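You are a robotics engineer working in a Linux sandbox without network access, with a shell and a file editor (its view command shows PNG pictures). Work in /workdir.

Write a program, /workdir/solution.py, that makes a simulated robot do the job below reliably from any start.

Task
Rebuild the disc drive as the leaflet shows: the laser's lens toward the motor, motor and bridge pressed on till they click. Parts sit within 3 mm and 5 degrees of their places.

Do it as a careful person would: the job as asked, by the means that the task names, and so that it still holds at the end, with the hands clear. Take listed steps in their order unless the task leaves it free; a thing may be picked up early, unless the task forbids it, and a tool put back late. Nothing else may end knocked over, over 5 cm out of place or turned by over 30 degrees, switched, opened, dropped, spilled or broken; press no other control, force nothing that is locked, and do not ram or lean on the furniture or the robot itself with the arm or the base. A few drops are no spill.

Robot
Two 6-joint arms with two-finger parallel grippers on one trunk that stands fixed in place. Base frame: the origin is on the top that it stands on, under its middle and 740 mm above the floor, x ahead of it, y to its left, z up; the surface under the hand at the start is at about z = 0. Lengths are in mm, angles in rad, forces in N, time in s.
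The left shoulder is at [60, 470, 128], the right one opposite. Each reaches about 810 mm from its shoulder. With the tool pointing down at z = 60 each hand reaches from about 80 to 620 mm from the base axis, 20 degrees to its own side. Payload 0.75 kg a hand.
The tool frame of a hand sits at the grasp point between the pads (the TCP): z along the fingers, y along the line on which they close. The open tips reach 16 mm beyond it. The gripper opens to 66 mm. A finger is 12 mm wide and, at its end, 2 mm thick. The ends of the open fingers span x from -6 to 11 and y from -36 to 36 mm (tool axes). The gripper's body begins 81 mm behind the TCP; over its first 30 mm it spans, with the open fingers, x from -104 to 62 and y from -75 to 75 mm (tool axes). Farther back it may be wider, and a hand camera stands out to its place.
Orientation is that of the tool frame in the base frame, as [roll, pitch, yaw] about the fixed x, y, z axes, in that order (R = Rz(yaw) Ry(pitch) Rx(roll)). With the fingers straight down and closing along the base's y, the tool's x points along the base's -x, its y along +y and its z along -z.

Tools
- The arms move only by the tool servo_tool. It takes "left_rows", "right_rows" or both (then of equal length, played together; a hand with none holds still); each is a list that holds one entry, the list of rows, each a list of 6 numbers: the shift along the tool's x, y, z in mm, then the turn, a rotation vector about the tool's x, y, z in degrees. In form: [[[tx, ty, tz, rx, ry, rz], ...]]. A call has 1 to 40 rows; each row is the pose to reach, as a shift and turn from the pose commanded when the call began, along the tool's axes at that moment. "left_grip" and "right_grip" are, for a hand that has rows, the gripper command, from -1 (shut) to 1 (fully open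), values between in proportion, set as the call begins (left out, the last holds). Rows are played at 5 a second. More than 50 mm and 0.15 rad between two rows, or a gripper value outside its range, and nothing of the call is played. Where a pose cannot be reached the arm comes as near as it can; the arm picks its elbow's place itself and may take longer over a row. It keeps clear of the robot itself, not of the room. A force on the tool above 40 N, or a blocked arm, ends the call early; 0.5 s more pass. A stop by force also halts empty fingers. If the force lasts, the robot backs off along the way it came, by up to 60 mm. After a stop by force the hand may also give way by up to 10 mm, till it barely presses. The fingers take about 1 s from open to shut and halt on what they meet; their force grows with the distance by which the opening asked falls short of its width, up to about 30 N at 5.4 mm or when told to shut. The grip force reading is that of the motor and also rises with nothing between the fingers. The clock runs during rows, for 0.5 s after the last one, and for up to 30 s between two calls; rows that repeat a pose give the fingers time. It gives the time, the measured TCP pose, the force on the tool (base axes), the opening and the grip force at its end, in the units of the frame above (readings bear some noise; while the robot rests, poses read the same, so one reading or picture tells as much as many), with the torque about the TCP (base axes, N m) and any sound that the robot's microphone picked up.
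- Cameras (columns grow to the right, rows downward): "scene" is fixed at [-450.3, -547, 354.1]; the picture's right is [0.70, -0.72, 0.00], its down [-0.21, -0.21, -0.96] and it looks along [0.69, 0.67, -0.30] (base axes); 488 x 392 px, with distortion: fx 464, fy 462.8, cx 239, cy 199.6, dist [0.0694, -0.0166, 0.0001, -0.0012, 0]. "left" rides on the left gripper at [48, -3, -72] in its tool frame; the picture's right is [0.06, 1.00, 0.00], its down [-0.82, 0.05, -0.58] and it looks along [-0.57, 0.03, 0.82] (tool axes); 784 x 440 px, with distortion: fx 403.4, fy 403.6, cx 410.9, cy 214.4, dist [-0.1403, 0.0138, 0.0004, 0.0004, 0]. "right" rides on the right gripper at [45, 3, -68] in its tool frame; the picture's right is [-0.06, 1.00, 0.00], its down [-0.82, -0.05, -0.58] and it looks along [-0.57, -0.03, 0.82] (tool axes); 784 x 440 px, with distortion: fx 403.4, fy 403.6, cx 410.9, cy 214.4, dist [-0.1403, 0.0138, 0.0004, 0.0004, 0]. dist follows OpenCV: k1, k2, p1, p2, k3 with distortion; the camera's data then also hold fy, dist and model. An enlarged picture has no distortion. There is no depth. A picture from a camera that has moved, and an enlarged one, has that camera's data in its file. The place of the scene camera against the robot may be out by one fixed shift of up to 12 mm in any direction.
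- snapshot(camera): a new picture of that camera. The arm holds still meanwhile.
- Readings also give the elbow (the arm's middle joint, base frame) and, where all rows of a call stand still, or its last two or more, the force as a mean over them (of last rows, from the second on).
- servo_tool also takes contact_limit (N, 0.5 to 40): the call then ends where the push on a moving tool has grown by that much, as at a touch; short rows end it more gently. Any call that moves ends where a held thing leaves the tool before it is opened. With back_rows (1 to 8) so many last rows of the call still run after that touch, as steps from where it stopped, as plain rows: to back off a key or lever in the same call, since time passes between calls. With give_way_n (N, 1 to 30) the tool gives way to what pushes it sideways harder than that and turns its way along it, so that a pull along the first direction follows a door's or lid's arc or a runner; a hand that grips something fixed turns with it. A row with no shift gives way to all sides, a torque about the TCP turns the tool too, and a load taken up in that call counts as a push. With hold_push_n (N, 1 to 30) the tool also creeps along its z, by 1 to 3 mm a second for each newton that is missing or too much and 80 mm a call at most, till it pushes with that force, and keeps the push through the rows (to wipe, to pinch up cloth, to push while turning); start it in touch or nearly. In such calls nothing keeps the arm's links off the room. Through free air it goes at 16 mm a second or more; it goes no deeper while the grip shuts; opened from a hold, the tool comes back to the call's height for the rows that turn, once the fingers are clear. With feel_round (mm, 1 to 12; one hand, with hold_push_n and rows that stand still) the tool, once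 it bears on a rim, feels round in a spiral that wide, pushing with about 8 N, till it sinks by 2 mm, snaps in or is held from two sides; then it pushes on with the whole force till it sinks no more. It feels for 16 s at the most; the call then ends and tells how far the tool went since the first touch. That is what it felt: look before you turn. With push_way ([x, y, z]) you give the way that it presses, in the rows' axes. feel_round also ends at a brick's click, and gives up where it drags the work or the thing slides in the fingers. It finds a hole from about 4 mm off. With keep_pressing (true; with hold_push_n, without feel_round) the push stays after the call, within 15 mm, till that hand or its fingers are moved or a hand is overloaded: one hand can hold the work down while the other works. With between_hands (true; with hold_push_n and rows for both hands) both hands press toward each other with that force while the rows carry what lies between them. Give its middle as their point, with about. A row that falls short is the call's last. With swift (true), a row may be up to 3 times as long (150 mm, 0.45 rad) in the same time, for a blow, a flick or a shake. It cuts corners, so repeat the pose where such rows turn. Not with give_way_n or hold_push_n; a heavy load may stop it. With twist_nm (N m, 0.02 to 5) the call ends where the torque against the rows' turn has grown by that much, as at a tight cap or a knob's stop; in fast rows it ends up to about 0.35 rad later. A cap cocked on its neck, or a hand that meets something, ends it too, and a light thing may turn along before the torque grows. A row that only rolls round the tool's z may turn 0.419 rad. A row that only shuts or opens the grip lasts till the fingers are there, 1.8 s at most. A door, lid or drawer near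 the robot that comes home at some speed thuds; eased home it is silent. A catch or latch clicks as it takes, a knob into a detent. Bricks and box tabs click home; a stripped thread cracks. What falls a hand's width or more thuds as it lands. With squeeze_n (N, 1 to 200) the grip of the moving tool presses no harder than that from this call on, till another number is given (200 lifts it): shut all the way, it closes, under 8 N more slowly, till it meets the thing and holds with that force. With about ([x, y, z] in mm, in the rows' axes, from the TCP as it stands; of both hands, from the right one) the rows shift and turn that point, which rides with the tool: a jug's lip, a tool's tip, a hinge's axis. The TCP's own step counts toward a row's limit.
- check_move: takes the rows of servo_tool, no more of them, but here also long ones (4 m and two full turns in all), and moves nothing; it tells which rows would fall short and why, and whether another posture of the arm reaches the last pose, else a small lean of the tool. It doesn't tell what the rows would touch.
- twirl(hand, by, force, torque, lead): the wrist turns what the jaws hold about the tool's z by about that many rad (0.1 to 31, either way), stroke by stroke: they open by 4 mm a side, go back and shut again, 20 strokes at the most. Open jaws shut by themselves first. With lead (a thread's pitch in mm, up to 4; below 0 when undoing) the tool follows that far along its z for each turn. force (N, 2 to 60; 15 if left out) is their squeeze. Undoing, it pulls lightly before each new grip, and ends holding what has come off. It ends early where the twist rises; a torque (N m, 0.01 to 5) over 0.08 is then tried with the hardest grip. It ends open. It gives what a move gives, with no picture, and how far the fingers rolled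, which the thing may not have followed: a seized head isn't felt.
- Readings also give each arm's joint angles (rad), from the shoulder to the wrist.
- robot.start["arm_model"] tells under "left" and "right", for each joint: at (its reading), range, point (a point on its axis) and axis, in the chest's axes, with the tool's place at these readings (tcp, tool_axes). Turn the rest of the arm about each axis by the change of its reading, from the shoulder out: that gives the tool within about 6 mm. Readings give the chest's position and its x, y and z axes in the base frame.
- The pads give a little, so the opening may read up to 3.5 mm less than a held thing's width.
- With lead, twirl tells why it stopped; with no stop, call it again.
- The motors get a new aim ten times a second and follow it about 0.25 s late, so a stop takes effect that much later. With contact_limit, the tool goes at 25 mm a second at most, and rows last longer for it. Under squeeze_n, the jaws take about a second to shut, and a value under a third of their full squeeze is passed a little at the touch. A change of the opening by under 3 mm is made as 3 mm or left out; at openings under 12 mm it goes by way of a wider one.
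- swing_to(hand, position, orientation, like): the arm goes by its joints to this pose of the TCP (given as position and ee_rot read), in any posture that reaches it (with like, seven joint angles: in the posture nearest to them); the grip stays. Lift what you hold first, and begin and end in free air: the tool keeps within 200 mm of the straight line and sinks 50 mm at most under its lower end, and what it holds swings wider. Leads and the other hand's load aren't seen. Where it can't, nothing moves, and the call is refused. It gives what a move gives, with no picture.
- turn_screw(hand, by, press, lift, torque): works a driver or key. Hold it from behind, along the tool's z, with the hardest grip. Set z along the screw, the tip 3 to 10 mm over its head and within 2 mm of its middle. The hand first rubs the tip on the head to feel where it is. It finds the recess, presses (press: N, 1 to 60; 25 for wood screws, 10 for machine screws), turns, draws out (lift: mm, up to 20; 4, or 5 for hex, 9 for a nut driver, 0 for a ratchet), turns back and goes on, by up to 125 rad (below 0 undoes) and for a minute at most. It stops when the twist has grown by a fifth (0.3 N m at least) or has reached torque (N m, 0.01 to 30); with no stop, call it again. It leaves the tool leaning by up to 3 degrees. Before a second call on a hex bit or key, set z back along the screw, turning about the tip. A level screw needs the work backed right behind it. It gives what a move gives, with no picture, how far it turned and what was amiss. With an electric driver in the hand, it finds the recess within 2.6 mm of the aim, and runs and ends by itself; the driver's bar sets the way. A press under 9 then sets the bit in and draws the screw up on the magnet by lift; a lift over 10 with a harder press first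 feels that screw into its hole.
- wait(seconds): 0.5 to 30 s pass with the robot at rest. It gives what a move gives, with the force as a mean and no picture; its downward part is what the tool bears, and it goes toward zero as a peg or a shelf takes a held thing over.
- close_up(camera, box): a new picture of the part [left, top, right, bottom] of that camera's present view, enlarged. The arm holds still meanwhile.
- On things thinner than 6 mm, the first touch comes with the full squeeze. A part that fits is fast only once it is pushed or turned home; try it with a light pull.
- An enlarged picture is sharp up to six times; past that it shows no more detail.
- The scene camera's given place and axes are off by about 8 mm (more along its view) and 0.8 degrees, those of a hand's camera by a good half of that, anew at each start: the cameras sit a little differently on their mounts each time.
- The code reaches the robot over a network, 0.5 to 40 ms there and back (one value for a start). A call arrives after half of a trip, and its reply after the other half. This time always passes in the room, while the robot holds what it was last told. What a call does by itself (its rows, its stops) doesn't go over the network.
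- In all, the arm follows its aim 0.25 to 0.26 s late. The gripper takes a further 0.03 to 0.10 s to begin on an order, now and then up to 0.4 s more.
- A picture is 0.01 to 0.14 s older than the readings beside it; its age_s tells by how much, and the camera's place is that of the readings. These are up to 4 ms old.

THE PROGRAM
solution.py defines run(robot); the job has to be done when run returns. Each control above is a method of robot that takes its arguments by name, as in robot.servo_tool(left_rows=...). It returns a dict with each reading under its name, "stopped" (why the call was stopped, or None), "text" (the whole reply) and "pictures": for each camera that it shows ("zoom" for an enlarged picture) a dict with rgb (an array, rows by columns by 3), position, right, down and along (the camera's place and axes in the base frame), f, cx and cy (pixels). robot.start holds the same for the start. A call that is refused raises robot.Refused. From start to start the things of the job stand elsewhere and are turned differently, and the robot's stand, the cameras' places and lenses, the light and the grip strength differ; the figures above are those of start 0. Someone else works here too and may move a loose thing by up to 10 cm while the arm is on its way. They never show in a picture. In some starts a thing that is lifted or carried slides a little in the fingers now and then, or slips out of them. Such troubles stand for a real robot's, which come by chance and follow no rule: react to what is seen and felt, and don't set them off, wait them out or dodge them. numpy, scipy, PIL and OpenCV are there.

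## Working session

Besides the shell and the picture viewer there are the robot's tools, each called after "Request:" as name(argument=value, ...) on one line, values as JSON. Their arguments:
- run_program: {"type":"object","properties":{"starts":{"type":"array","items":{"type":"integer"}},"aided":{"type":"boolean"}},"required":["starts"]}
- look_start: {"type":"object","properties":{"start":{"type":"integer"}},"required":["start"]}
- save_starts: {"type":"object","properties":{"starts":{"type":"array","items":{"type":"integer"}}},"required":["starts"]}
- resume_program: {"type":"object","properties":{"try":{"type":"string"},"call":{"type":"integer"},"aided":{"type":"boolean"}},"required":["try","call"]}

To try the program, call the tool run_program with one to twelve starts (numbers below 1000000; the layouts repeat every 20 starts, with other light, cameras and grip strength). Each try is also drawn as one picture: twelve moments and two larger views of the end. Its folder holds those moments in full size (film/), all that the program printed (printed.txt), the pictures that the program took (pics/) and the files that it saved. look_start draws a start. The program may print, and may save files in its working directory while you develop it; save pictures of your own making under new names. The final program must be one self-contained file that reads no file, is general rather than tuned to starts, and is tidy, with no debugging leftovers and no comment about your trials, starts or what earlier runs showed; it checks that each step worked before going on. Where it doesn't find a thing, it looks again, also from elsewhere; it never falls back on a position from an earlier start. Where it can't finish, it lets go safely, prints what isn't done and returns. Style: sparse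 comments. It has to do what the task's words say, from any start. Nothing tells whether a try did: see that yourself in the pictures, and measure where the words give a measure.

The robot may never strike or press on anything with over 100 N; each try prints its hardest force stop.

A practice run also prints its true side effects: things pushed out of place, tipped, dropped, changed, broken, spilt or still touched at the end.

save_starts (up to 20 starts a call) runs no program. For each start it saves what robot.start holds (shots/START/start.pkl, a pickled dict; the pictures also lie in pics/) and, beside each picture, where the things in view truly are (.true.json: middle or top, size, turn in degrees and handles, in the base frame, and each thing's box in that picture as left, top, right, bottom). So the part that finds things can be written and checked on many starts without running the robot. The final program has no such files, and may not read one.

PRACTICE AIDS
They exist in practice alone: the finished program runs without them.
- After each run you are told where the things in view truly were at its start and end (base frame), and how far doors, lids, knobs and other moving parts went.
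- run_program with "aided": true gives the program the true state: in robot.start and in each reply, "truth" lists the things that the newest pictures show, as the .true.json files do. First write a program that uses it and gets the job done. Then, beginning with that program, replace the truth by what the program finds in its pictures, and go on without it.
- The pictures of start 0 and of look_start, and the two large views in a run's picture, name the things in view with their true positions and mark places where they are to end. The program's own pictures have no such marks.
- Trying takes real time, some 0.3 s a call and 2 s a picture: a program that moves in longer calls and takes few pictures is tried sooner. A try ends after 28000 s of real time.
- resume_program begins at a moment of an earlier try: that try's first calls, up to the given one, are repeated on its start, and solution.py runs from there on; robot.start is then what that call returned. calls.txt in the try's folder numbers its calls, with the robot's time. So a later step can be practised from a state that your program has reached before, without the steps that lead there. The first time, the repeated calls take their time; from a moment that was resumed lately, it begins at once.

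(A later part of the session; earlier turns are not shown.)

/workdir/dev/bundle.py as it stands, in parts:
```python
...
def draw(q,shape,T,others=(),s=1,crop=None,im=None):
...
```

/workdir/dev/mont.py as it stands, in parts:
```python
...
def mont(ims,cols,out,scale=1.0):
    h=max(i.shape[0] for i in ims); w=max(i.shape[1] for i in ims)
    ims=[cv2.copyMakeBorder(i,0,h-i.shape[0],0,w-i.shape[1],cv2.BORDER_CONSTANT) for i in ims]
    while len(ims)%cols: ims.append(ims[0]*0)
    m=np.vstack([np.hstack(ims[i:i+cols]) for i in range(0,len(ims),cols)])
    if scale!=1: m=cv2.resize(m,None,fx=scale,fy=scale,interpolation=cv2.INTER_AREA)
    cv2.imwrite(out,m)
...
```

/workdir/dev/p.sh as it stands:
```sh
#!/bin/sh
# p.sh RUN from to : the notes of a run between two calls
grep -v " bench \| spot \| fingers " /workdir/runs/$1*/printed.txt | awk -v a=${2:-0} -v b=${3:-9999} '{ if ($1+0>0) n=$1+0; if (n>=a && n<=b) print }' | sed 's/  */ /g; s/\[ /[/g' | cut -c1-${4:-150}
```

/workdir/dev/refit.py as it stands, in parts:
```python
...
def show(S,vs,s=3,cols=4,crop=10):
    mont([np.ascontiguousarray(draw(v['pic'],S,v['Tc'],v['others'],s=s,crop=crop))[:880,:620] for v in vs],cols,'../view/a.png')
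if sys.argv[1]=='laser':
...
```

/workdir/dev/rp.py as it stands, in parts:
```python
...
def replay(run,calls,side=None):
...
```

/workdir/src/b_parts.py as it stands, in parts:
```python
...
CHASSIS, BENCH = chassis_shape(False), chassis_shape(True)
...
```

Request:
run_program(starts=[102,105,107,110])

```text
start 102: the program ran to its end; ended at 517 s after 344 calls; force stops 0; side effects: none; picture: runs/014_start102/film.png
truly, at the start (base frame, mm): rubber damper middle [277.0, -227.0, 14.0], turned 87.0 degrees; rubber damper middle [279.0, -299.0, 14.0], turned -10.0 degrees; rubber damper middle [34.0, -181.0, 6.0], turned -155.0 degrees; rubber damper middle [94.0, -266.0, 14.0], turned 46.0 degrees; laser deck middle [175.0, 258.0, 22.0], turned -90.0 degrees; laser block middle [209.0, -131.0, 16.0], turned 41.0 degrees; large gear middle [311.0, -167.0, 17.0], turned -90.0 degrees; small gear middle [272.0, -264.0, 17.0], turned 176.0 degrees; disc clamp middle [220.0, 153.0, 19.0], turned -48.0 degrees; spindle motor middle [318.0, -220.0, 18.0], turned 172.0 degrees; clamp bridge middle [310.0, 248.0, 22.0], turned -90.0 degrees; drive leaflet middle [492.0, 28.0, 133.0], turned -90.0 degrees; drive chassis middle [225.0, 28.0, 34.0], turned -90.0 degrees; drive board middle [225.0, 28.0, 8.0], turned -90.0 degrees; yellow cloth middle [299.0, -463.0, 26.0], its own corners [[300.0, -481.0, 1.0], [291.0, -358.0, 1.0], [277.0, -543.0, 15.0], [320.0, -577.0, 1.0]], 20% lying open
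truly, at the end (base frame, mm): rubber damper middle [177.0, 30.0, 17.0], turned 68.0 degrees; laser deck middle [225.0, 50.0, 28.0], turned -90.0 degrees; laser block middle [249.0, 50.0, 34.0], turned -90.0 degrees; large gear middle [179.0, -18.0, 20.0], turned -119.0 degrees; small gear middle [210.0, -17.0, 20.0], turned -172.0 degrees; disc clamp middle [206.0, 50.0, 59.0], turned 15.0 degrees; spindle motor middle [205.0, 50.0, 37.0], turned -157.0 degrees; clamp bridge middle [205.0, 28.0, 56.0], turned -90.0 degrees; yellow cloth middle [299.0, -463.0, 26.0], its own corners [[300.0, -481.0, 1.0], [291.0, -358.0, 1.0], [277.0, -543.0, 15.0], [320.0, -577.0, 1.0]], 20% lying open; red power plug middle [240.0, -650.0, 7.0], turned -90.0 degrees; drive leaflet middle [492.0, 28.0, 133.0], turned -90.0 degrees; drive chassis middle [225.0, 28.0, 34.0], turned -90.0 degrees; drive board middle [225.0, 28.0, 8.0], turned -90.0 degrees
 0.74 331 [-0.2 -0.1  0.2]
305 in hand bridge score 0.80 m 0.80 n 503 change [-0.  -0.   0.   0.1 -0.   0. ] open 39.0 True
305 line up [-0.3  0.6 11.5] turn 0.4
307 bench left 3.5 0.72 326 [ 0.6 -0.4 -0.3]
307 in hand bridge score 0.82 m 0.81 n 504 change [ 0.   0.   0.  -0.1 -0.   0. ] open 39.0 True
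307 lowered to -1.5 [-0.3 -0.5  1. ] turn 0.3 force [-0.3 -2.   8.8] None
308 press 7 -0.3 [-1.   1.2 11.1] None
309 press 11 -0.4 [ 2.2 -4.2 16.9] None
310 heard snap
310 press 15 -1.4 [ 1.2 -2.5 17.5] None
314 bench left 3.2 0.76 548 [-1.4  0.7  0.2]
314 verify bridge [-21.    0.2  49.9] yaw -0.1 tilt 0.3 q 0.55 (e 0.79 m 0.80 c 0.49) off [-1.   0.2 -0.1]
314 ===== disc clamp t 479.3
314 plan left cost 1.3 seat tool [ -3. 123.  37.] [ 0.    0.01 -1.  ] [-0.4   0.92  0.  ]
319 bench left 3.0 0.64 1068 [ 0.8 -0.3  0.4]
319 inspect disc clamp [ -5.2 125.1   8.3] yaw -60.5 tilt 0.5 q 0.69 (e 0.82 m 0.83 c 0.71) moved [-0.9 -1.   1.1]
319 plan left cost 0.6 seat tool [ -4. 122.  38.] [-0.    0.01 -1.  ] [-0.25  0.97  0.01]
322 bench left 2.9 0.64 932 [ 0.5 -0.   0.1]
322 inspect disc clamp [ -5.  125.2   8.6] yaw -62.7 tilt 0.5 q 0.61 (e 0.76 m 0.77 c 0.65) moved [0.1 0.1 0.3]
322 plan left cost 0.6 seat tool [ -4. 122.  36.] [ 0.    0.01 -1.  ] [-0.21  0.98  0.01]
325 take miss [-0.1 -0.7  0.7] None [ 0.4 -0.2  2.8]
326 gripped 16.3 32.8
331 bench left 3.2 0.61 418 [-0.9 -0.2  0.4]
331 in hand disc clamp score 0.72 m 0.76 n 166 change [-1.9 -0.  -1.   0.  -0.1 -0.1] open 16.3 True
331 base 0.64 675 [-0.5  1.   0.6 -0.2 -0.6  0.1]
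331 line up [ 2.8 -0.5 20.3] turn 0.4
335 bench left 3.2 0.62 471 [-0.3 -0.3 -0.3]
335 in hand disc clamp score 0.76 m 0.79 n 165 change [-0.  -0.  -0.1 -0.  -0.3 -0. ] open 16.3 True
335 base 0.64 631 [-0.5  0.9  0.4 -0.3 -1.   0. ]
335 line up [-0.9 -1.2 10.3] turn 0.8
337 bench left 3.2 0.63 464 [-0.1 -0.6 -0.2]
337 in hand disc clamp score 0.76 m 0.80 n 164 change [-0.   0.   0.  -0.1  0.   0. ] open 16.3 True
337 base 0.63 627 [-0.6  0.6  0.2 -0.2 -1.1  0.1]
337 line up [0.  0.5 9.5] turn 0.9
339 bench left 3.2 0.63 431 [-0.4 -0.8 -0. ]
339 in hand disc clamp score 0.82 m 0.83 n 165 change [-0.1 -0.   0.   0.1 -0.2  0. ] open 16.3 True
339 lowered to -1.5 [-0.1 -0.6 -0.7] turn 1.2 force [-0.2 -0.6  6.6] None
342 bench left 3.0 0.63 551 [-0.5 -1.4 -0.5]
342 verify disc clamp [-19.9  21.3  46.7] yaw -4.5 tilt 0.8 q 0.74 (e 0.83 m 0.83 c 0.80) off [ 0.1 -1.  -3.5]
the drive is rebuilt
calls 345 pics 81 real 1211 cpu 101 began 68435

start 105: the program ran to its end; ended at 593 s after 398 calls; force stops 0; side effects: none; picture: runs/014_start105/film.png
truly, at the start (base frame, mm): rubber damper middle [206.0, -180.0, 14.0], turned -67.0 degrees; rubber damper middle [355.0, -267.0, 14.0], turned 23.0 degrees; rubber damper middle [96.0, -231.0, 14.0], turned 92.0 degrees; rubber damper middle [38.0, -242.0, 6.0], turned -176.0 degrees; laser deck middle [175.0, 258.0, 22.0], turned -90.0 degrees; laser block middle [315.0, -291.0, 16.0], turned -52.0 degrees; large gear middle [352.0, 36.0, 17.0], turned -152.0 degrees; small gear middle [136.0, -107.0, 17.0], turned 137.0 degrees; disc clamp middle [98.0, 159.0, 19.0], turned -45.0 degrees; spindle motor middle [88.0, -132.0, 18.0], turned -177.0 degrees; clamp bridge middle [310.0, 248.0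, 22.0], turned -90.0 degrees; drive chassis middle [225.0, 28.0, 34.0], turned -90.0 degrees; drive leaflet middle [493.0, 106.0, 133.0], turned -90.0 degrees; drive board middle [225.0, 28.0, 8.0], turned -90.0 degrees
truly, at the end (base frame, mm): rubber damper middle [272.0, 30.0, 17.0], turned 23.0 degrees; rubber damper middle [176.0, 30.0, 17.0], turned 168.0 degrees; laser deck middle [225.0, 49.0, 28.0], turned -90.0 degrees; laser block middle [250.0, 49.0, 34.0], turned -90.0 degrees; large gear middle [178.0, -18.0, 20.0], turned -143.0 degrees; small gear middle [209.0, -18.0, 20.0], turned 136.0 degrees; disc clamp middle [204.0, 51.0, 59.0], turned 0.0 degrees; clamp bridge middle [205.0, 28.0, 56.0], turned -90.0 degrees; yellow cloth middle [299.0, -464.0, 26.0], its own corners [[300.0, -482.0, 1.0], [291.0, -358.0, 1.0], [277.0, -543.0, 15.0], [320.0, -577.0, 1.0]], 20% lying open; drive leaflet middle [493.0, 106.0, 133.0], turned -90.0 degrees; red power plug middle [240.0, -650.0, 7.0], turned -90.0 degrees; drive board middle [225.0, 28.0, 8.0], turned -90.0 degrees; drive chassis middle [225.0, 28.0, 34.0], turned -90.0 degrees
 0.1  0.3 -0.4 -0.2 -0.1] open 39.1 True
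345 line up [-1.3  0.9 19.7] turn 0.6
349 bench left 3.3 0.75 224 [ 0.1 -0.2  0. ]
349 in hand bridge score 0.85 m 0.86 n 444 change [ 0.  -0.   0.  -0.1 -0.  -0. ] open 39.1 True
349 line up [-1.9  0.2 13.5] turn 0.3
352 bench left 3.3 0.77 211 [-0.2  0.   0.1]
352 in hand bridge score 0.85 m 0.85 n 443 change [ 0.  -0.  -0.   0.1  0.   0. ] open 39.1 True
352 line up [-0.9  0.9 12.7] turn 0.3
354 bench left 3.2 0.76 214 [-0.1  0.1 -0. ]
354 in hand bridge score 0.84 m 0.85 n 441 change [ 0. -0. -0. -0.  0. -0.] open 39.1 True
354 line up [-0.6  0.9 13.3] turn 0.2
356 bench left 3.1 0.77 238 [ 0.8 -0.3 -0.6]
356 in hand bridge score 0.85 m 0.85 n 442 change [-0.   0.   0.  -0.2  0.   0. ] open 39.1 True
356 lowered to -1.5 [ 0.6 -0.1  0.9] turn 0.2 force [-0.2  0.2  8.7] None
357 press 7 -0.4 [ 1.9 -7.4 13.9] None
358 press 11 -0.4 [-1.4  0.4 13.1] None
359 press 15 -0.7 [-0.7  0.  16.8] None
360 heard snap
360 press 19 -1.5 [ 2.4 -8.2 23.4] None
364 bench left 3.1 0.73 550 [-0.5  0.2  0.4]
364 verify bridge [-20.2   0.1  50. ] yaw -0.1 tilt 0.4 q 0.54 (e 0.81 m 0.82 c 0.45) off [-0.2  0.1 -0. ]
364 ===== disc clamp t 555.9
364 plan left cost 1.3 seat tool [-126.  128.   37.] [ 0. -0. -1.] [-0.43  0.91 -0.01]
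376 bench left 3.1 0.67 765 [0.3 0.5 0.1]
376 inspect disc clamp [-127.1  130.6    7.6] yaw 0.1 tilt 0.3 q 0.67 (e 0.81 m 0.82 c 0.67) moved [ 0.3 -0.2 -0.1]
376 plan left cost 0.0 seat tool [-126.  128.   37.] [-0.  0. -1.] [-0.5   0.86  0.  ]
379 take miss [-0.2  0.9 -0.3] None [-0.3 -1.3  2.7]
380 gripped 16.1 32.9
388 bench left 3.2 0.84 233 [-0.9 -0.  -1. ]
388 in hand disc clamp score 0.69 m 0.74 n 169 change [-0.4  0.1 -1.1 -0.  -0.4  0.1] open 16.1 True
388 base 0.58 495 [ 0.4  0.9 -0.5 -0.9  0.2 -0.2]
388 line up [-2.6 -1.3 19.8] turn 0.7
391 bench left 3.2 0.83 222 [0.5 0.2 0. ]
391 in hand disc clamp score 0.70 m 0.75 n 170 change [ 0.  -0.  -0.1  0.  -0.1  0.1] open 16.1 True
391 base 0.61 471 [-0.1  0.1 -0.4 -0.3 -0.5 -0.2]
391 line up [-0.   0.2 10.4] turn 0.6
393 bench left 3.3 0.81 233 [-0.4 -0.2  0.2]
393 in hand disc clamp score 0.79 m 0.80 n 174 change [-0.   0.   0.1 -0.1  0.   0.3] open 16.1 True
393 lowered to -1.5 [-0.   0.5 -1.6] turn 0.5 force [-0.7  0.6  8.4] None
396 bench left 3.0 0.71 347 [ 0.1  0.3 -0.4]
396 verify disc clamp [-19.8  22.7  45.9] yaw 5.8 tilt 0.9 q 0.75 (e 0.85 m 0.84 c 0.79) off [ 0.2  0.4 -4.3]
the drive is rebuilt
calls 399 pics 92 real 1386 cpu 136 began 68433

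start 107: the program ran to its end; ended at 1620 s after 1098 calls; force stops 35, the hardest at 52 N; side effects: none; picture: runs/014_start107/film.png
truly, at the start (base frame, mm): rubber damper middle [370.0, -240.0, 14.0], turned -180.0 degrees; rubber damper middle [160.0, -295.0, 14.0], turned 17.0 degrees; rubber damper middle [103.0, -204.0, 14.0], turned 163.0 degrees; rubber damper middle [115.0, -301.0, 14.0], turned -161.0 degrees; laser deck middle [175.0, 258.0, 22.0], turned -90.0 degrees; laser block middle [69.0, -131.0, 14.0], turned -141.0 degrees; large gear middle [329.0, -154.0, 17.0], turned 144.0 degrees; small gear middle [336.0, -245.0, 17.0], turned 110.0 degrees; disc clamp middle [373.0, 309.0, 19.0], turned -94.0 degrees; spindle motor middle [299.0, -320.0, 15.0], turned 156.0 degrees; clamp bridge middle [310.0, 248.0, 22.0], turned -90.0 degrees; drive leaflet middle [496.0, -43.0, 133.0], turned -91.0 degrees; drive chassis middle [225.0, 28.0, 34.0], turned -90.0 degrees; drive board middle [225.0, 28.0, 8.0], turned -90.0 degrees; yellow cloth middle [299.0, -463.0, 26.0], its own corners [[300.0, -481.0, 1.0], [291.0, -358.0, 1.0], [277.0, -543.0, 15.0], [320.0, -577.0, 1.0]], 20% lying open
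truly, at the end (base frame, mm): rubber damper middle [180.0, 64.0, 17.0], turned -156.0 degrees; rubber damper middle [276.0, 24.0, 17.0], turned 18.0 degrees; rubber damper middle [276.0, 64.0, 17.0], turned 165.0 degrees; rubber damper middle [180.0, 24.0, 17.0], turned -129.0 degrees; laser deck middle [228.0, 44.0, 28.0], turned -90.0 degrees; laser block middle [252.0, 44.0, 34.0], turned -90.0 degrees; large gear middle [182.0, -23.0, 20.0], turned 126.0 degrees; small gear middle [213.0, -23.0, 20.0], turned 154.0 degrees; disc clamp middle [375.0, 304.0, 19.0], turned -94.0 degrees; spindle motor middle [208.0, 44.0, 37.0], turned -116.0 degrees; clamp bridge middle [304.0, 259.0, 22.0], turned -91.0 degrees; yellow cloth middle [298.0, -463.0, 24.0], its own corners [[300.0, -481.0, 1.0], [291.0, -358.0, 1.0], [256.0, -543.0, 5.0], [320.0, -577.0, 1.0]], 21% lying open; red power plug middle [240.0, -650.0, 7.0], turned -90.0 degrees; drive board middle [227.0, 23.0, 8.0], turned -90.0 degrees; drive chassis middle [228.0, 22.0, 34.0], turned -90.0 degrees; drive leaflet middle [496.0, -43.0, 133.0], turned -91.0 degrees
n 489 change [ 0.  -0.  -0.   0.1  0.  -0. ] open 39.2 True
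1060 line up [ 9.7 -2.4 16.3] turn 1.1
1064 bench left 3.2 0.57 324 [-0.7  0.2  0.8]
1064 in hand bridge score 0.83 m 0.81 n 488 change [ 0.   0.  -0.2 -0.2 -0.3 -0.1] open 39.2 True
1064 line up [ 1.   0.  14.6] turn 0.5
1068 bench left 3.2 0.57 327 [-0.2  0.  -0. ]
1068 in hand bridge score 0.84 m 0.82 n 485 change [ 0.   0.  -0.3 -0.2 -0.3 -0. ] open 39.2 True
1068 line up [ 0.4 -0.2 14.6] turn 0.2
1070 bench left 3.1 0.58 324 [-0.2 -0.  -0.4]
1070 in hand bridge score 0.84 m 0.82 n 480 change [ 0.4 -0.  -1.3  0.2  1.1 -0.1] open 39.0 True
1070 lowered to -1.5 [ 0.3 -3.3 14.6] turn 0.4 force [-1.5  2.6 -0.4] stopped in row 7 (le
1072 bench left 3.1 0.55 321 [ 0.8  0.  -0.4]
1072 in hand bridge score 0.82 m 0.80 n 480 change [-0.  -0.   0.   0.1 -0.  -0. ] open 39.0 True
1072 line up [ 5.4 -4.5 15.5] turn 0.5
1076 bench left 3.1 0.61 315 [-0.   0.3 -0.3]
1076 in hand bridge score 0.83 m 0.81 n 478 change [ 0.1  0.  -0.4 -0.3 -0.1 -0. ] open 39.0 True
1076 line up [ 0.3 -0.4 13.7] turn 0.6
1078 bench left 3.1 0.56 344 [-0.3 -0.   0.1]
1078 in hand bridge score 0.82 m 0.79 n 475 change [ 0.4  0.1 -1.8  0.9  1.2  0. ] open 39.0 True
1078 lowered to -1.5 [ 1.7 -2.  13.6] turn 0.5 force [-0.9  2.2  0. ] stopped in row 8 (le
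1080 bench left 3.1 0.56 338 [0.3 0.1 0.3]
1080 in hand bridge score 0.82 m 0.80 n 475 change [ 0.  -0.   0.   0.1 -0.  -0. ] open 39.0 True
1080 line up [ 5.7  1.4 14.5] turn 0.5
1082 bench left 3.1 0.53 333 [ 0.7  0.1 -0.2]
1082 in hand bridge score 0.82 m 0.79 n 473 change [ 0.  -0.  -0.2 -0.2 -0.3  0. ] open 39.0 True
1082 line up [ 1.3 -0.9 14.1] turn 0.6
1085 bench left 3.1 0.58 312 [ 0.7 -0.6  0.2]
1085 in hand bridge score 0.81 m 0.79 n 474 change [-0.   0.  -0.2 -0.1 -0.6  0. ] open 39.0 True
1085 line up [ 0.4 -0.5 14. ] turn 0.5
1087 bench left 3.1 0.52 354 [-0.8  0.1 -0.5]
1087 in hand bridge score 0.82 m 0.78 n 470 change [ 0.4 -0.2 -2.6  1.4  1.1 -0.2] open 38.5 True
1087 lowered to -1.5 [ 1.1 -5.2 13.8] turn 1.2 force [-0.9  1.   0.1] stopped in row 7 (le
trouble: the bridge would not go in
1092 bench left 3.3 0.57 424 [-0.4  0.2 -0.5]
1092 in hand bridge score 0.87 m 0.84 n 470 change [ 0.  -0.  -0.1  0.1  0.  -0. ] open 38.5 True
1096 bench left 2.8 0.65 860 [-1.1  0.7  0.8]
1096 inspect bridge [ 74.7 240.1  18.7] yaw -1.0 tilt 0.6 q 0.53 (e 0.83 m 0.78 c 0.41) moved [ 0.9  0.3 -1.9]
not fitted: bridge, disc clamp
calls 1099 pics 324 real 6351 cpu 393 began 68435

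start 110: the program ran to its end; ended at 588 s after 382 calls; force stops 0; side effects: none; picture: runs/014_start110/film.png
truly, at the start (base frame, mm): rubber damper middle [222.0, -248.0, 14.0], turned -113.0 degrees; rubber damper middle [220.0, -213.0, 14.0], turned 49.0 degrees; rubber damper middle [147.0, -270.0, 14.0], turned -36.0 degrees; rubber damper middle [176.0, -361.0, 14.0], turned -76.0 degrees; laser deck middle [225.0, 208.0, 22.0], turned -90.0 degrees; laser block middle [356.0, -374.0, 12.0], turned 9.0 degrees; large gear middle [385.0, -117.0, 17.0], turned -169.0 degrees; small gear middle [292.0, -303.0, 17.0], turned 160.0 degrees; disc clamp middle [127.0, 200.0, 19.0], turned -77.0 degrees; spindle motor middle [299.0, -381.0, 13.0], turned -178.0 degrees; clamp bridge middle [360.0, 198.0, 22.0], turned -90.0 degrees; drive chassis middle [275.0, -22.0, 34.0], turned -90.0 degrees; drive board middle [275.0, -22.0, 8.0], turned -90.0 degrees; drive leaflet middle [542.0, -13.0, 133.0], turned -89.0 degrees; yellow cloth middle [349.0, -513.0, 26.0], its own corners [[350.0, -531.0, 1.0], [341.0, -408.0, 1.0], [327.0, -593.0, 15.0], [370.0, -627.0, 1.0]], 20% lying open
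truly, at the end (base frame, mm): rubber damper middle [227.0, 21.0, 17.0], turned -52.0 degrees; rubber damper middle [227.0, -19.0, 17.0], turned -67.0 degrees; laser deck middle [274.0, 0.0, 28.0], turned -90.0 degrees; laser block middle [300.0, 0.0, 34.0], turned -90.0 degrees; large gear middle [229.0, -67.0, 20.0], turned 174.0 degrees; small gear middle [259.0, -67.0, 20.0], turned -178.0 degrees; disc clamp middle [255.0, 1.0, 59.0], turned -18.0 degrees; clamp bridge middle [255.0, -21.0, 56.0], turned -90.0 degrees; yellow cloth middle [349.0, -513.0, 25.0], its own corners [[350.0, -531.0, 1.0], [341.0, -408.0, 1.0], [326.0, -593.0, 15.0], [370.0, -627.0, 1.0]], 20% lying open; red power plug middle [290.0, -700.0, 7.0], turned -90.0 degrees; drive board middle [275.0, -22.0, 8.0], turned -90.0 degrees; drive chassis middle [275.0, -21.0, 34.0], turned -90.0 degrees; drive leaflet middle [542.0, -13.0, 133.0], turned -89.0 degrees
pped 39.0 33.2
340 bench left 4.1 0.67 346 [ 0.1 -0.2  0.3]
340 in hand bridge score 0.75 m 0.77 n 497 change [-0.5 -0.   0.1 -0.3  0.1 -0. ] open 39.0 True
340 line up [-1.9 -0.9 20.6] turn 0.6
343 bench left 3.8 0.67 349 [ 0.4 -0.4  0.1]
343 in hand bridge score 0.77 m 0.79 n 497 change [ 0.  0. -0.  0.  0. -0.] open 39.0 True
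343 line up [ 0.5  0.7 12.3] turn 0.4
345 bench left 3.6 0.75 329 [ 0.4 -0.3  0.1]
345 in hand bridge score 0.77 m 0.79 n 497 change [ 0.   0.   0.  -0.1  0.   0. ] open 39.0 True
345 lowered to -1.5 [ 0.4 -0.2  1.1] turn 0.2 force [-1.1  0.6  3.9] None
346 press 7 -0.2 [-0.7 -1.2 10.8] None
347 press 11 -0.3 [-1.   0.3 13.2] None
348 press 15 -0.7 [-2.5  3.1 16.1] None
349 heard snap
349 press 19 -1.4 [ 0.1 -4.  20.5] None
353 bench left 3.3 0.68 544 [-0.7  0.2 -0. ]
353 verify bridge [-20.6   0.1  49.8] yaw -0.1 tilt 0.8 q 0.50 (e 0.74 m 0.75 c 0.46) off [-0.6  0.1 -0.2]
353 ===== disc clamp t 547.5
353 plan left cost 1.3 seat tool [-150.  220.   37.] [-0.01  0.01 -1.  ] [-0.29  0.96  0.01]
357 bench left 3.6 0.56 836 [ 1.3  1.5 -0.3]
357 inspect disc clamp [-148.4  221.7    7.8] yaw -0.0 tilt 0.2 q 0.54 (e 0.73 m 0.75 c 0.55) moved [ 2.2 -1.4 -0. ]
357 plan left cost 0.4 seat tool [-148.  219.   35.] [ 0.  0. -1.] [-0.26  0.97  0.  ]
360 take miss [ 1.  -0.6  1.2] None [-0.4 -0.2  2.2]
361 gripped 16.2 32.5
367 bench left 3.1 0.58 437 [-0.7 -0.9  1.2]
367 in hand disc clamp score 0.73 m 0.76 n 166 change [-0.4 -0.2 -1.5  1.   0.1  0. ] open 16.2 True
367 base 0.63 685 [-0.5  0.8  0.5 -0.  -0.7  0.1]
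367 line up [ 0.1  1.1 19.9] turn 0.7
371 bench left 3.2 0.61 449 [-0.5 -1.3 -0.4]
371 in hand disc clamp score 0.77 m 0.80 n 166 change [-0.1  0.  -0.  -0.2 -0.4 -0.1] open 16.2 True
371 base 0.62 637 [-0.6  0.2  0.  -0.  -1.2  0.1]
371 line up [-0.4 -0.8  9.2] turn 0.3
375 bench left 3.1 0.62 474 [-0.2 -0.3 -0.4]
375 in hand disc clamp score 0.76 m 0.79 n 166 change [ 0.   0.  -0.  -0.   0.1 -0. ] open 16.2 True
375 base 0.62 635 [-0.6 -0.  -0.1  0.  -1.2  0.1]
375 line up [-0.6  0.5  7.7] turn 0.1
377 bench left 3.2 0.64 412 [0.1 0.2 0.4]
377 in hand disc clamp score 0.78 m 0.80 n 167 change [-0.   0.  -0.  -0.1 -0.   0. ] open 16.2 True
377 lowered to -1.5 [-0.6 -0.3  0.9] turn 0.2 force [-0.3 -0.5  3.2] None
380 bench left 2.9 0.57 552 [ 0.1  0.5 -0.1]
380 verify disc clamp [-20.4  22.6  48.8] yaw 0.0 tilt 0.6 q 0.74 (e 0.82 m 0.83 c 0.81) off [-0.4  0.3 -1.4]
the drive is rebuilt
calls 383 pics 93 real 1350 cpu 120 began 68435
```

```bash
cd /workdir; grep -n "=====\|trouble" runs/014_start107/printed.txt | cut -d: -f2- | cut -c1-80 | head -40; dev/p.sh 014_start107 330 420 150 | grep -v " base "
```

```text
28 ===== damper t 71.1
63 ===== damper t 118.9
86 ===== damper t 152.9
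115 ===== damper t 190.7
141 ===== small gear t 227.6
171 ===== large gear t 265.8
195 ===== deck t 297.0
trouble: the deck would not go in
trouble: the arm was stopped on its way
360 ===== motor t 571.8
397 ===== laser block t 630.9
441 ===== bridge t 698.2
trouble: the bridge has shifted in the fingers
trouble: the bridge would not go in
trouble: the bridge would not go in
trouble: the bridge would not go in
trouble: the bridge would not go in
trouble: the bridge would not go in
trouble: the bridge would not go in
trouble: the bridge would not go in
330 inspect deck [18. -205.3 52.9] yaw 94.8 tilt 13.7 q 0.14 (e 0.33 m 0.31 c 0.29) moved [-0.4 -3.1 0.8]
330 search 27.2 left [41. -73. 186.] ['deck', 'disc clamp']
335 plan right cost 3.9 seat tool [-27. -179. 41.] [-0.02 -0.01 -1. ] [-0.24 -0.97 0.01]
341 inspect deck [-23.6 -185.6 9.2] yaw 76.5 tilt 0.5 q 0.64 (e 0.86 m 0.85 c 0.55) moved [4.7 -4.2 -12.8]
341 plan right cost 0.9 seat tool [-23. -183. 29.] [0. -0.01 -1. ] [-0.23 -0.97 0.01]
344 take miss [0.2 0.1 -0.2] None [0.4 1.1 3.1]
345 gripped 55.0 33.0
352 in hand deck score 0.85 m 0.86 n 628 change [0.7 -0. 0.5 0.2 0.2 -0.2] open 55.0 True
352 line up [-2.8 2.3 20.2] turn 0.5
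355 in hand deck score 0.85 m 0.86 n 628 change [-0. 0. -0. -0.1 -0. -0. ] open 55.0 True
355 line up [-0.3 0.5 12.3] turn 0.3
357 in hand deck score 0.83 m 0.82 n 629 change [0. -0. -0. -0.1 0.2 0. ] open 55.0 True
357 lowered to -1.5 [-0.4 0.3 0.1] turn 0.1 force [1.8 1.4 4.5] None
360 verify deck [-0.5 22.4 23.3] yaw -0.1 tilt 0.1 q 0.40 (e 0.85 m 0.84 c 0.22) off [-0.5 0.4 0.1]
360 ===== motor t 571.8
360 plan right cost 4.7 seat tool [64. -339. 44.] [-0. 0.57 -0.82] [0.01 -0.82 -0.57]
365 inspect motor [73.5 -344.1 7.9] yaw 90.8 tilt 29.5 q 0.57 (e 0.79 m 0.76 c 0.61) moved [9.7 -16.6 -13.3]
365 plan right cost 3.4 seat tool [74. -354. 31.] [-0.01 0.49 -0.87] [0.01 -0.87 -0.49]
368 inspect motor [73.5 -340.9 8.9] yaw 88.5 tilt 42.3 q 0.63 (e 0.76 m 0.79 c 0.81) moved [-0.2 1.4 -0.3]
368 plan right cost 4.6 seat tool [73. -354. 32.] [0.01 0.53 -0.85] [-0.02 -0.84 -0.53]
371 take miss [-1. 0.1 -2.2] None [0.4 -0.1 1.6]
372 gripped 25.2 33.4
380 in hand motor score 0.72 m 0.74 n 139 change [3.9 0.2 -1.5 -1.2 12.6 0.9] open 25.2 True
380 line up [3.5 2.8 18.3] turn 12.6
384 in hand motor score 0.68 m 0.70 n 138 change [0.2 0. -0.6 -0. -0.2 0. ] open 25.2 True
384 line up [-0.8 0.9 9.3] turn 1.1
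387 in hand motor score 0.68 m 0.70 n 138 change [-0. 0. 0. -0.1 0.1 -0.1] open 25.2 True
387 line up [0. 0.9 8.7] turn 1.2
389 in hand motor score 0.71 m 0.73 n 139 change [-0.3 0.1 0.4 -0.2 -0.6 0.1] open 25.2 True
389 lowered to -1.5 [-1.1 1.1 0.9] turn 0.9 force [1.6 3.6 11.3] None
390 press 7 -0.2 [-1.8 -6.4 8.3] None
391 press 11 -0.3 [1.1 6.3 15.5] None
392 press 15 -0.4 [0.7 0.9 16.8] None
393 heard snap
393 press 19 -1.3 [0.1 1.9 19.8] None
397 verify motor [-21.6 22.7 25.9] yaw -1.2 tilt 0.7 q 0.43 (e 0.81 m 0.83 c 0.28) off [-1.6 0.7 -1. ]
397 ===== laser block t 630.9
397 plan right cost 13.9 seat tool [-165. -166. 42.] [0.21 0.12 -0.97] [-0.61 0.79 -0.04]
403 inspect laser block [-151.9 -161.6 2.4] yaw -58.6 tilt 25.4 q 0.77 (e 0.94 m 0.89 c 0.74) moved [7.7 1.7 -14.8]
403 plan right cost 5.5 rest tool [-157. -164. 26.] [0.21 0.12 -0.97] [-0.59 0.8 -0.03]
406 inspect laser block [-152.4 -160.9 2. ] yaw -57.8 tilt 22.3 q 0.75 (e 0.91 m 0.86 c 0.75) moved [-0.1 0.5 -0.3]
406 plan right cost 5.5 rest tool [-157. -164. 26.] [0.16 0.16 -0.97] [-0.6 0.8 0.03]
409 take miss [-0. -0.3 -0.2] None [-0.1 1.1 2.3]
410 gripped 31.0 32.9
415 in hand laser block score 0.92 m 0.90 n 198 change [2.3 0.1 -3. -1.1 2.7 0.6] open 31.0 True
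419 inspect laser block [-32.7 -186.8 5.7] yaw 1.2 tilt 0.3 q 0.80 (e 0.91 m 0.85 c 0.78) moved [-1.3 0.4 -4.2]
419 plan right cost 4.8 seat tool [-30. -187. 31.] [0. -0. -1.] [-1. -0.02 -0. ]
```

View /workdir/runs/014_start107/film.png

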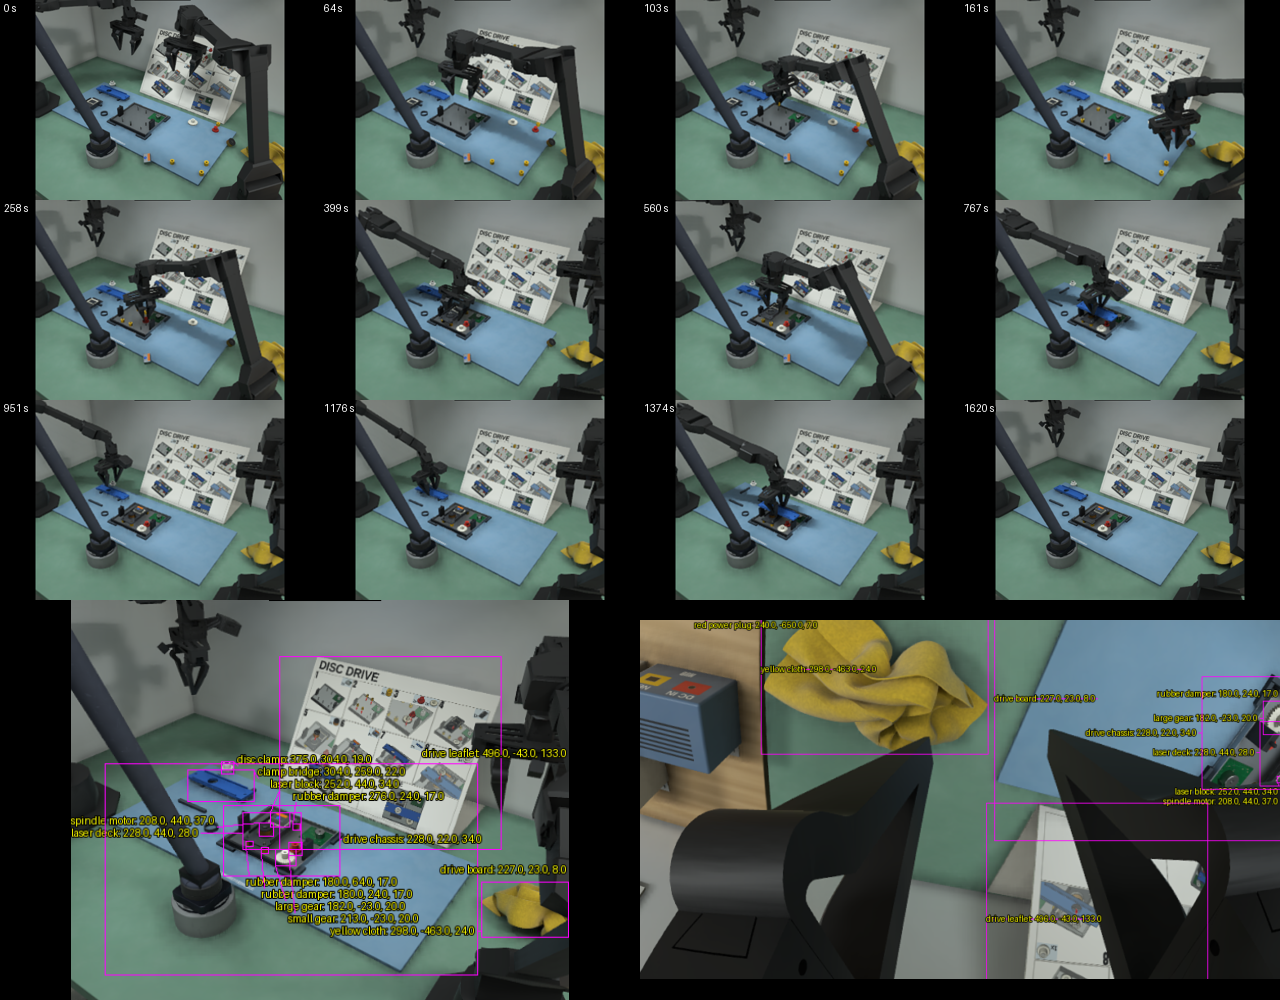

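```bash
cd /workdir && dev/p.sh 014_start107 195 245 150 | grep -v " base "; grep " fingers \| bench left" runs/014_start107/printed.txt | head -14;  python3 dev/cmds.py 014_start107 208 226
```

```text
195 verify large gear [-46.2 -45.5 11.5] yaw 9.3 tilt 0.4 q 0.42 (e 0.89 m 0.91 c 0.23) off [-0.2 0.5 0.2]
195 ===== deck t 297.0
195 plan left cost 2.8 seat tool [-46. 232. 34.] [-0.17 -0. -0.99] [-0.99 0. 0.17]
200 inspect deck [-71.1 223.4 21.4] yaw -0.0 tilt 3.0 q 0.51 (e 0.87 m 0.88 c 0.35) moved [-19.6 -7.9 4.2]
200 plan left cost 0.6 seat tool [-65. 224. 38.] [-0.21 -0.04 -0.98] [-0.98 0.01 0.21]
203 inspect deck [-70.2 221.6 20.5] yaw -0.0 tilt 3.1 q 0.66 (e 0.90 m 0.91 c 0.54) moved [0.9 -1.8 -0.9]
203 plan left cost 0.6 seat tool [-64. 222. 37.] [-0.21 -0.04 -0.98] [-0.98 0.01 0.21]
206 take miss [-0.3 -0.1 -0.1] None [0.4 -0.6 1.4]
207 gripped 55.5 32.5
212 in hand deck score 0.78 m 0.77 n 586 change [-1.9 0. -1.4 0.2 1.8 -0.1] open 55.5 False
212 line up [2.7 -1.4 29.9] turn 2.2
216 in hand deck score 0.36 m 0.33 n 569 change [-2.6 -0.1 -7.8 2.2 -0.4 -0.2] open 51.8 False
216 line up [-1.2 -0.3 16.9] turn 1.5
220 in hand deck score 0.39 m 0.39 n 569 change [-0.2 -0.1 0.2 0.1 -0. -0.2] open 51.8 False
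220 line up [-0.4 0.4 17.3] turn 0.2
224 in hand deck score 0.38 m 0.38 n 569 change [0. -0. -0.1 0.1 -0.1 0. ] open 51.8 False
224 line up [-0.1 -0.7 17.2] turn 0.3
226 in hand deck score 0.38 m 0.38 n 570 change [-0. -0. -0.1 -0.1 -0. 0. ] open 51.8 False
226 line up [0.1 -0.6 17.9] turn 0.4
230 in hand deck score 0.38 m 0.37 n 566 change [0.1 -0. -0.2 0.3 -0.1 0.1] open 51.5 False
230 line up [0.6 -2.1 17.2] turn 0.9
234 in hand deck score 0.38 m 0.38 n 567 change [0. -0. -0.1 -0. -0.2 -0. ] open 51.8 False
234 lowered to -1.5 [1.8 -5.1 17.9] turn 2.0 force [0.6 -1.7 1.5] stopped in row 9 (le
236 in hand deck score 0.38 m 0.38 n 567 change [0. -0. 0. 0. 0.1 0. ] open 51.5 False
236 line up [0.9 -3.6 17.4] turn 1.4
240 in hand deck score 0.38 m 0.38 n 566 change [0. -0. -0. 0. 0.2 -0. ] open 51.8 False
240 line up [0.5 -1.2 18.5] turn 0.2
242 in hand deck score 0.38 m 0.38 n 566 change [0. 0. -0. 0. 0. 0.] open 51.8 False
242 line up [0.9 -1. 17.9] turn 1.1
244 in hand deck score 0.38 m 0.38 n 566 change [-0. 0. 0. -0. -0. -0.] open 51.8 False
244 line up [1. -1.2 18. ] turn 1.0
3 fingers left 0.97 [ 47.32  -1.92 -67.74]
3 bench left 213.2 0.57 1465 [ 60.4 -14.5  10.2]
6 fingers left 0.97 [ 47.3   -1.82 -67.8 ]
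6 bench left 7.8 0.49 2344 [-6.1 -9.5 -1.1]
9 fingers left 0.95 [ 47.33  -1.92 -67.75]
9 bench left 9.4 0.32 1926 [-0.2 -2.4  1.2]
12 bench left 16.2 0.31 472 [-6.8  1.5  0.2]
16 bench left 13.5 0.55 1282 [-0.2 -0.2 -6.6]
21 fingers right 0.97 [ 51.54  -0.97 -82.36]
24 fingers right 0.99 [ 51.54  -1.16 -82.35]
28 fingers right 0.93 [ 51.66  -1.04 -82.32]
200 bench left 10.9 0.13 469 [-1.   3.2  1.3]
203 bench left 9.8 0.19 585 [5.1 3.7 3.7]
212 bench left 8.1 0.14 514 [-5.3  2.2 -3.7]
208 l 6 dq [ -1.8 -34.1 -16.2   8.6  51.2 -17.1] lead [ -2.4 -17.9 -13.4   0.    7.3   1.3] tau [ 0.1  0.9  1.   0.1 -0.1 -0. ] F [-0.3  0.6 -4.1]  
211 l 17 dq [-198.6  580.4 -856.4   44.8  247.9 -248.1] lead [  0.6  11.2   9.2   1.2  -8.8 -13.3] tau [ 0.5 -7.7 -4.8 -0.4  0.   0.1] F [ 1.6 -0.4 16.8]  
213 l 6 dq [-17.6   0.2  26.5  37.7 -50.2 -36.3] lead [ -2.3  24.8  17.6  -2.3 -11.  -12.2] tau [ 0.1 -9.2 -5.3 -0.4  0.5  0.2] F [ 0.7  0.4 20.9]  
214 l 6 dq [-0.4 23.6  2.6 -4.1 -4.9 -6.9] lead [-3.9  9.1 19.6 -0.1 -7.5 -6.4] tau [ 0.2 -7.9 -5.9 -0.2 -0.5  0.2] F [ 3.1 -5.1 17.1]  
215 l 6 dq [-11.7  -2.9   7.9   0.3   8.1  -0. ] lead [  6.4   7.9  14.1   0.  -14.7  -4.5] tau [ 0.1 -7.7 -3.7 -0.4  0.7  0.1] F [-0.4  2.7 17.5]  
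217 l 6 dq [ -5.5   8.5 -15.4  12.   18.4 -12. ] lead [ 3.7 25.9  9.7  2.1 -8.9 -3.2] tau [ -0.  -10.   -5.3  -0.6   0.5   0.1] F [-0.4  1.6 22.3]  
218 l 6 dq [-1.   3.1 -6.1  1.4  5.2  2. ] lead [  5.6  28.1  14.2   1.7 -13.4  -3.9] tau [ -0.3 -11.9  -5.9  -0.7   0.8   0.1] F [-1.6  3.  26.5]  
219 l 6 dq [ 2.4  2.3 -3.3  0.6 11.8  0.1] lead [  4.7  29.9  17.7   1.4 -26.1  -3.2] tau [ -0.3 -13.2  -5.8  -0.7   1.5   0.1] F [-2.6  6.  30.1]  
221 l 6 dq [-3.1 -1.2  1.8  7.2 -5.6  5.1] lead [  7.3  34.5  15.9  -5.1 -22.9  -5.1] tau [ -0.6 -12.2  -3.5  -0.5   2.6   0.2] F [-5.3 11.9 28.6]  
222 l 6 dq [ 0.5  0.1  0.1 -2.5 -0.1 -4.4] lead [  8.3  38.1  16.1  -4.8 -25.   -0.7] tau [ -0.7 -13.1  -3.8  -0.5   2.8   0.2] F [-5.9 12.7 31.1]  
223 l 6 dq [ 2.2  2.  -2.8 -5.3  1.7  6. ] lead [  7.3  39.7  19.2  -0.9 -28.9  -5.5] tau [ -0.4 -15.5  -6.3  -0.6   2.1   0.2] F [-3.7  8.9 35.5]  
225 l 6 dq [ 1.4  0.7 -2.9 -1.5  3.4  3.6] lead [  6.2  43.   21.8   0.8 -33.4  -9.4] tau [-0.  -1.6  0.1  0.   0.6  0. ] F [-1.5  3.9  3.8]  STOP
```

```bash
cd /workdir/dev && cat > t_bv.py <<'E'
"""t_bv.py RUN side calls : bench overlays by replay"""
from rp import *
import d_hand
d_hand.note=lambda *a:print(*a)
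run=sys.argv[1]; calls=list(map(int,sys.argv[3:])); V,F=replay(run,calls,sys.argv[2]); out=[]
for n,v in V.items():
    im=draw(v.picture,BENCH,v.back,s=1); cv2.putText(im,str(n),(5,20),0,0.6,(0,255,255),2); out.append(im)
mont(out,2,'../view/a.png')
E
python3 t_bv.py 014_start107 left 3 6 9 16
```

```text
fingers left 0.97 [ 47.32  -1.92 -67.74]
bench left 213.2 0.57 1465 [ 60.4 -14.5  10.2]
fingers left 0.97 [ 47.3   -1.82 -67.8 ]
bench left 7.8 0.49 2344 [-6.1 -9.5 -1.1]
fingers left 0.95 [ 47.33  -1.92 -67.75]
bench left 9.4 0.32 1937 [-0.2 -2.4  1.2]
bench left 16.2 0.29 531 [-8.2 -1.2 -1.3]
bench left 13.5 0.47 1428 [ 1.   2.9 -3.8]
```

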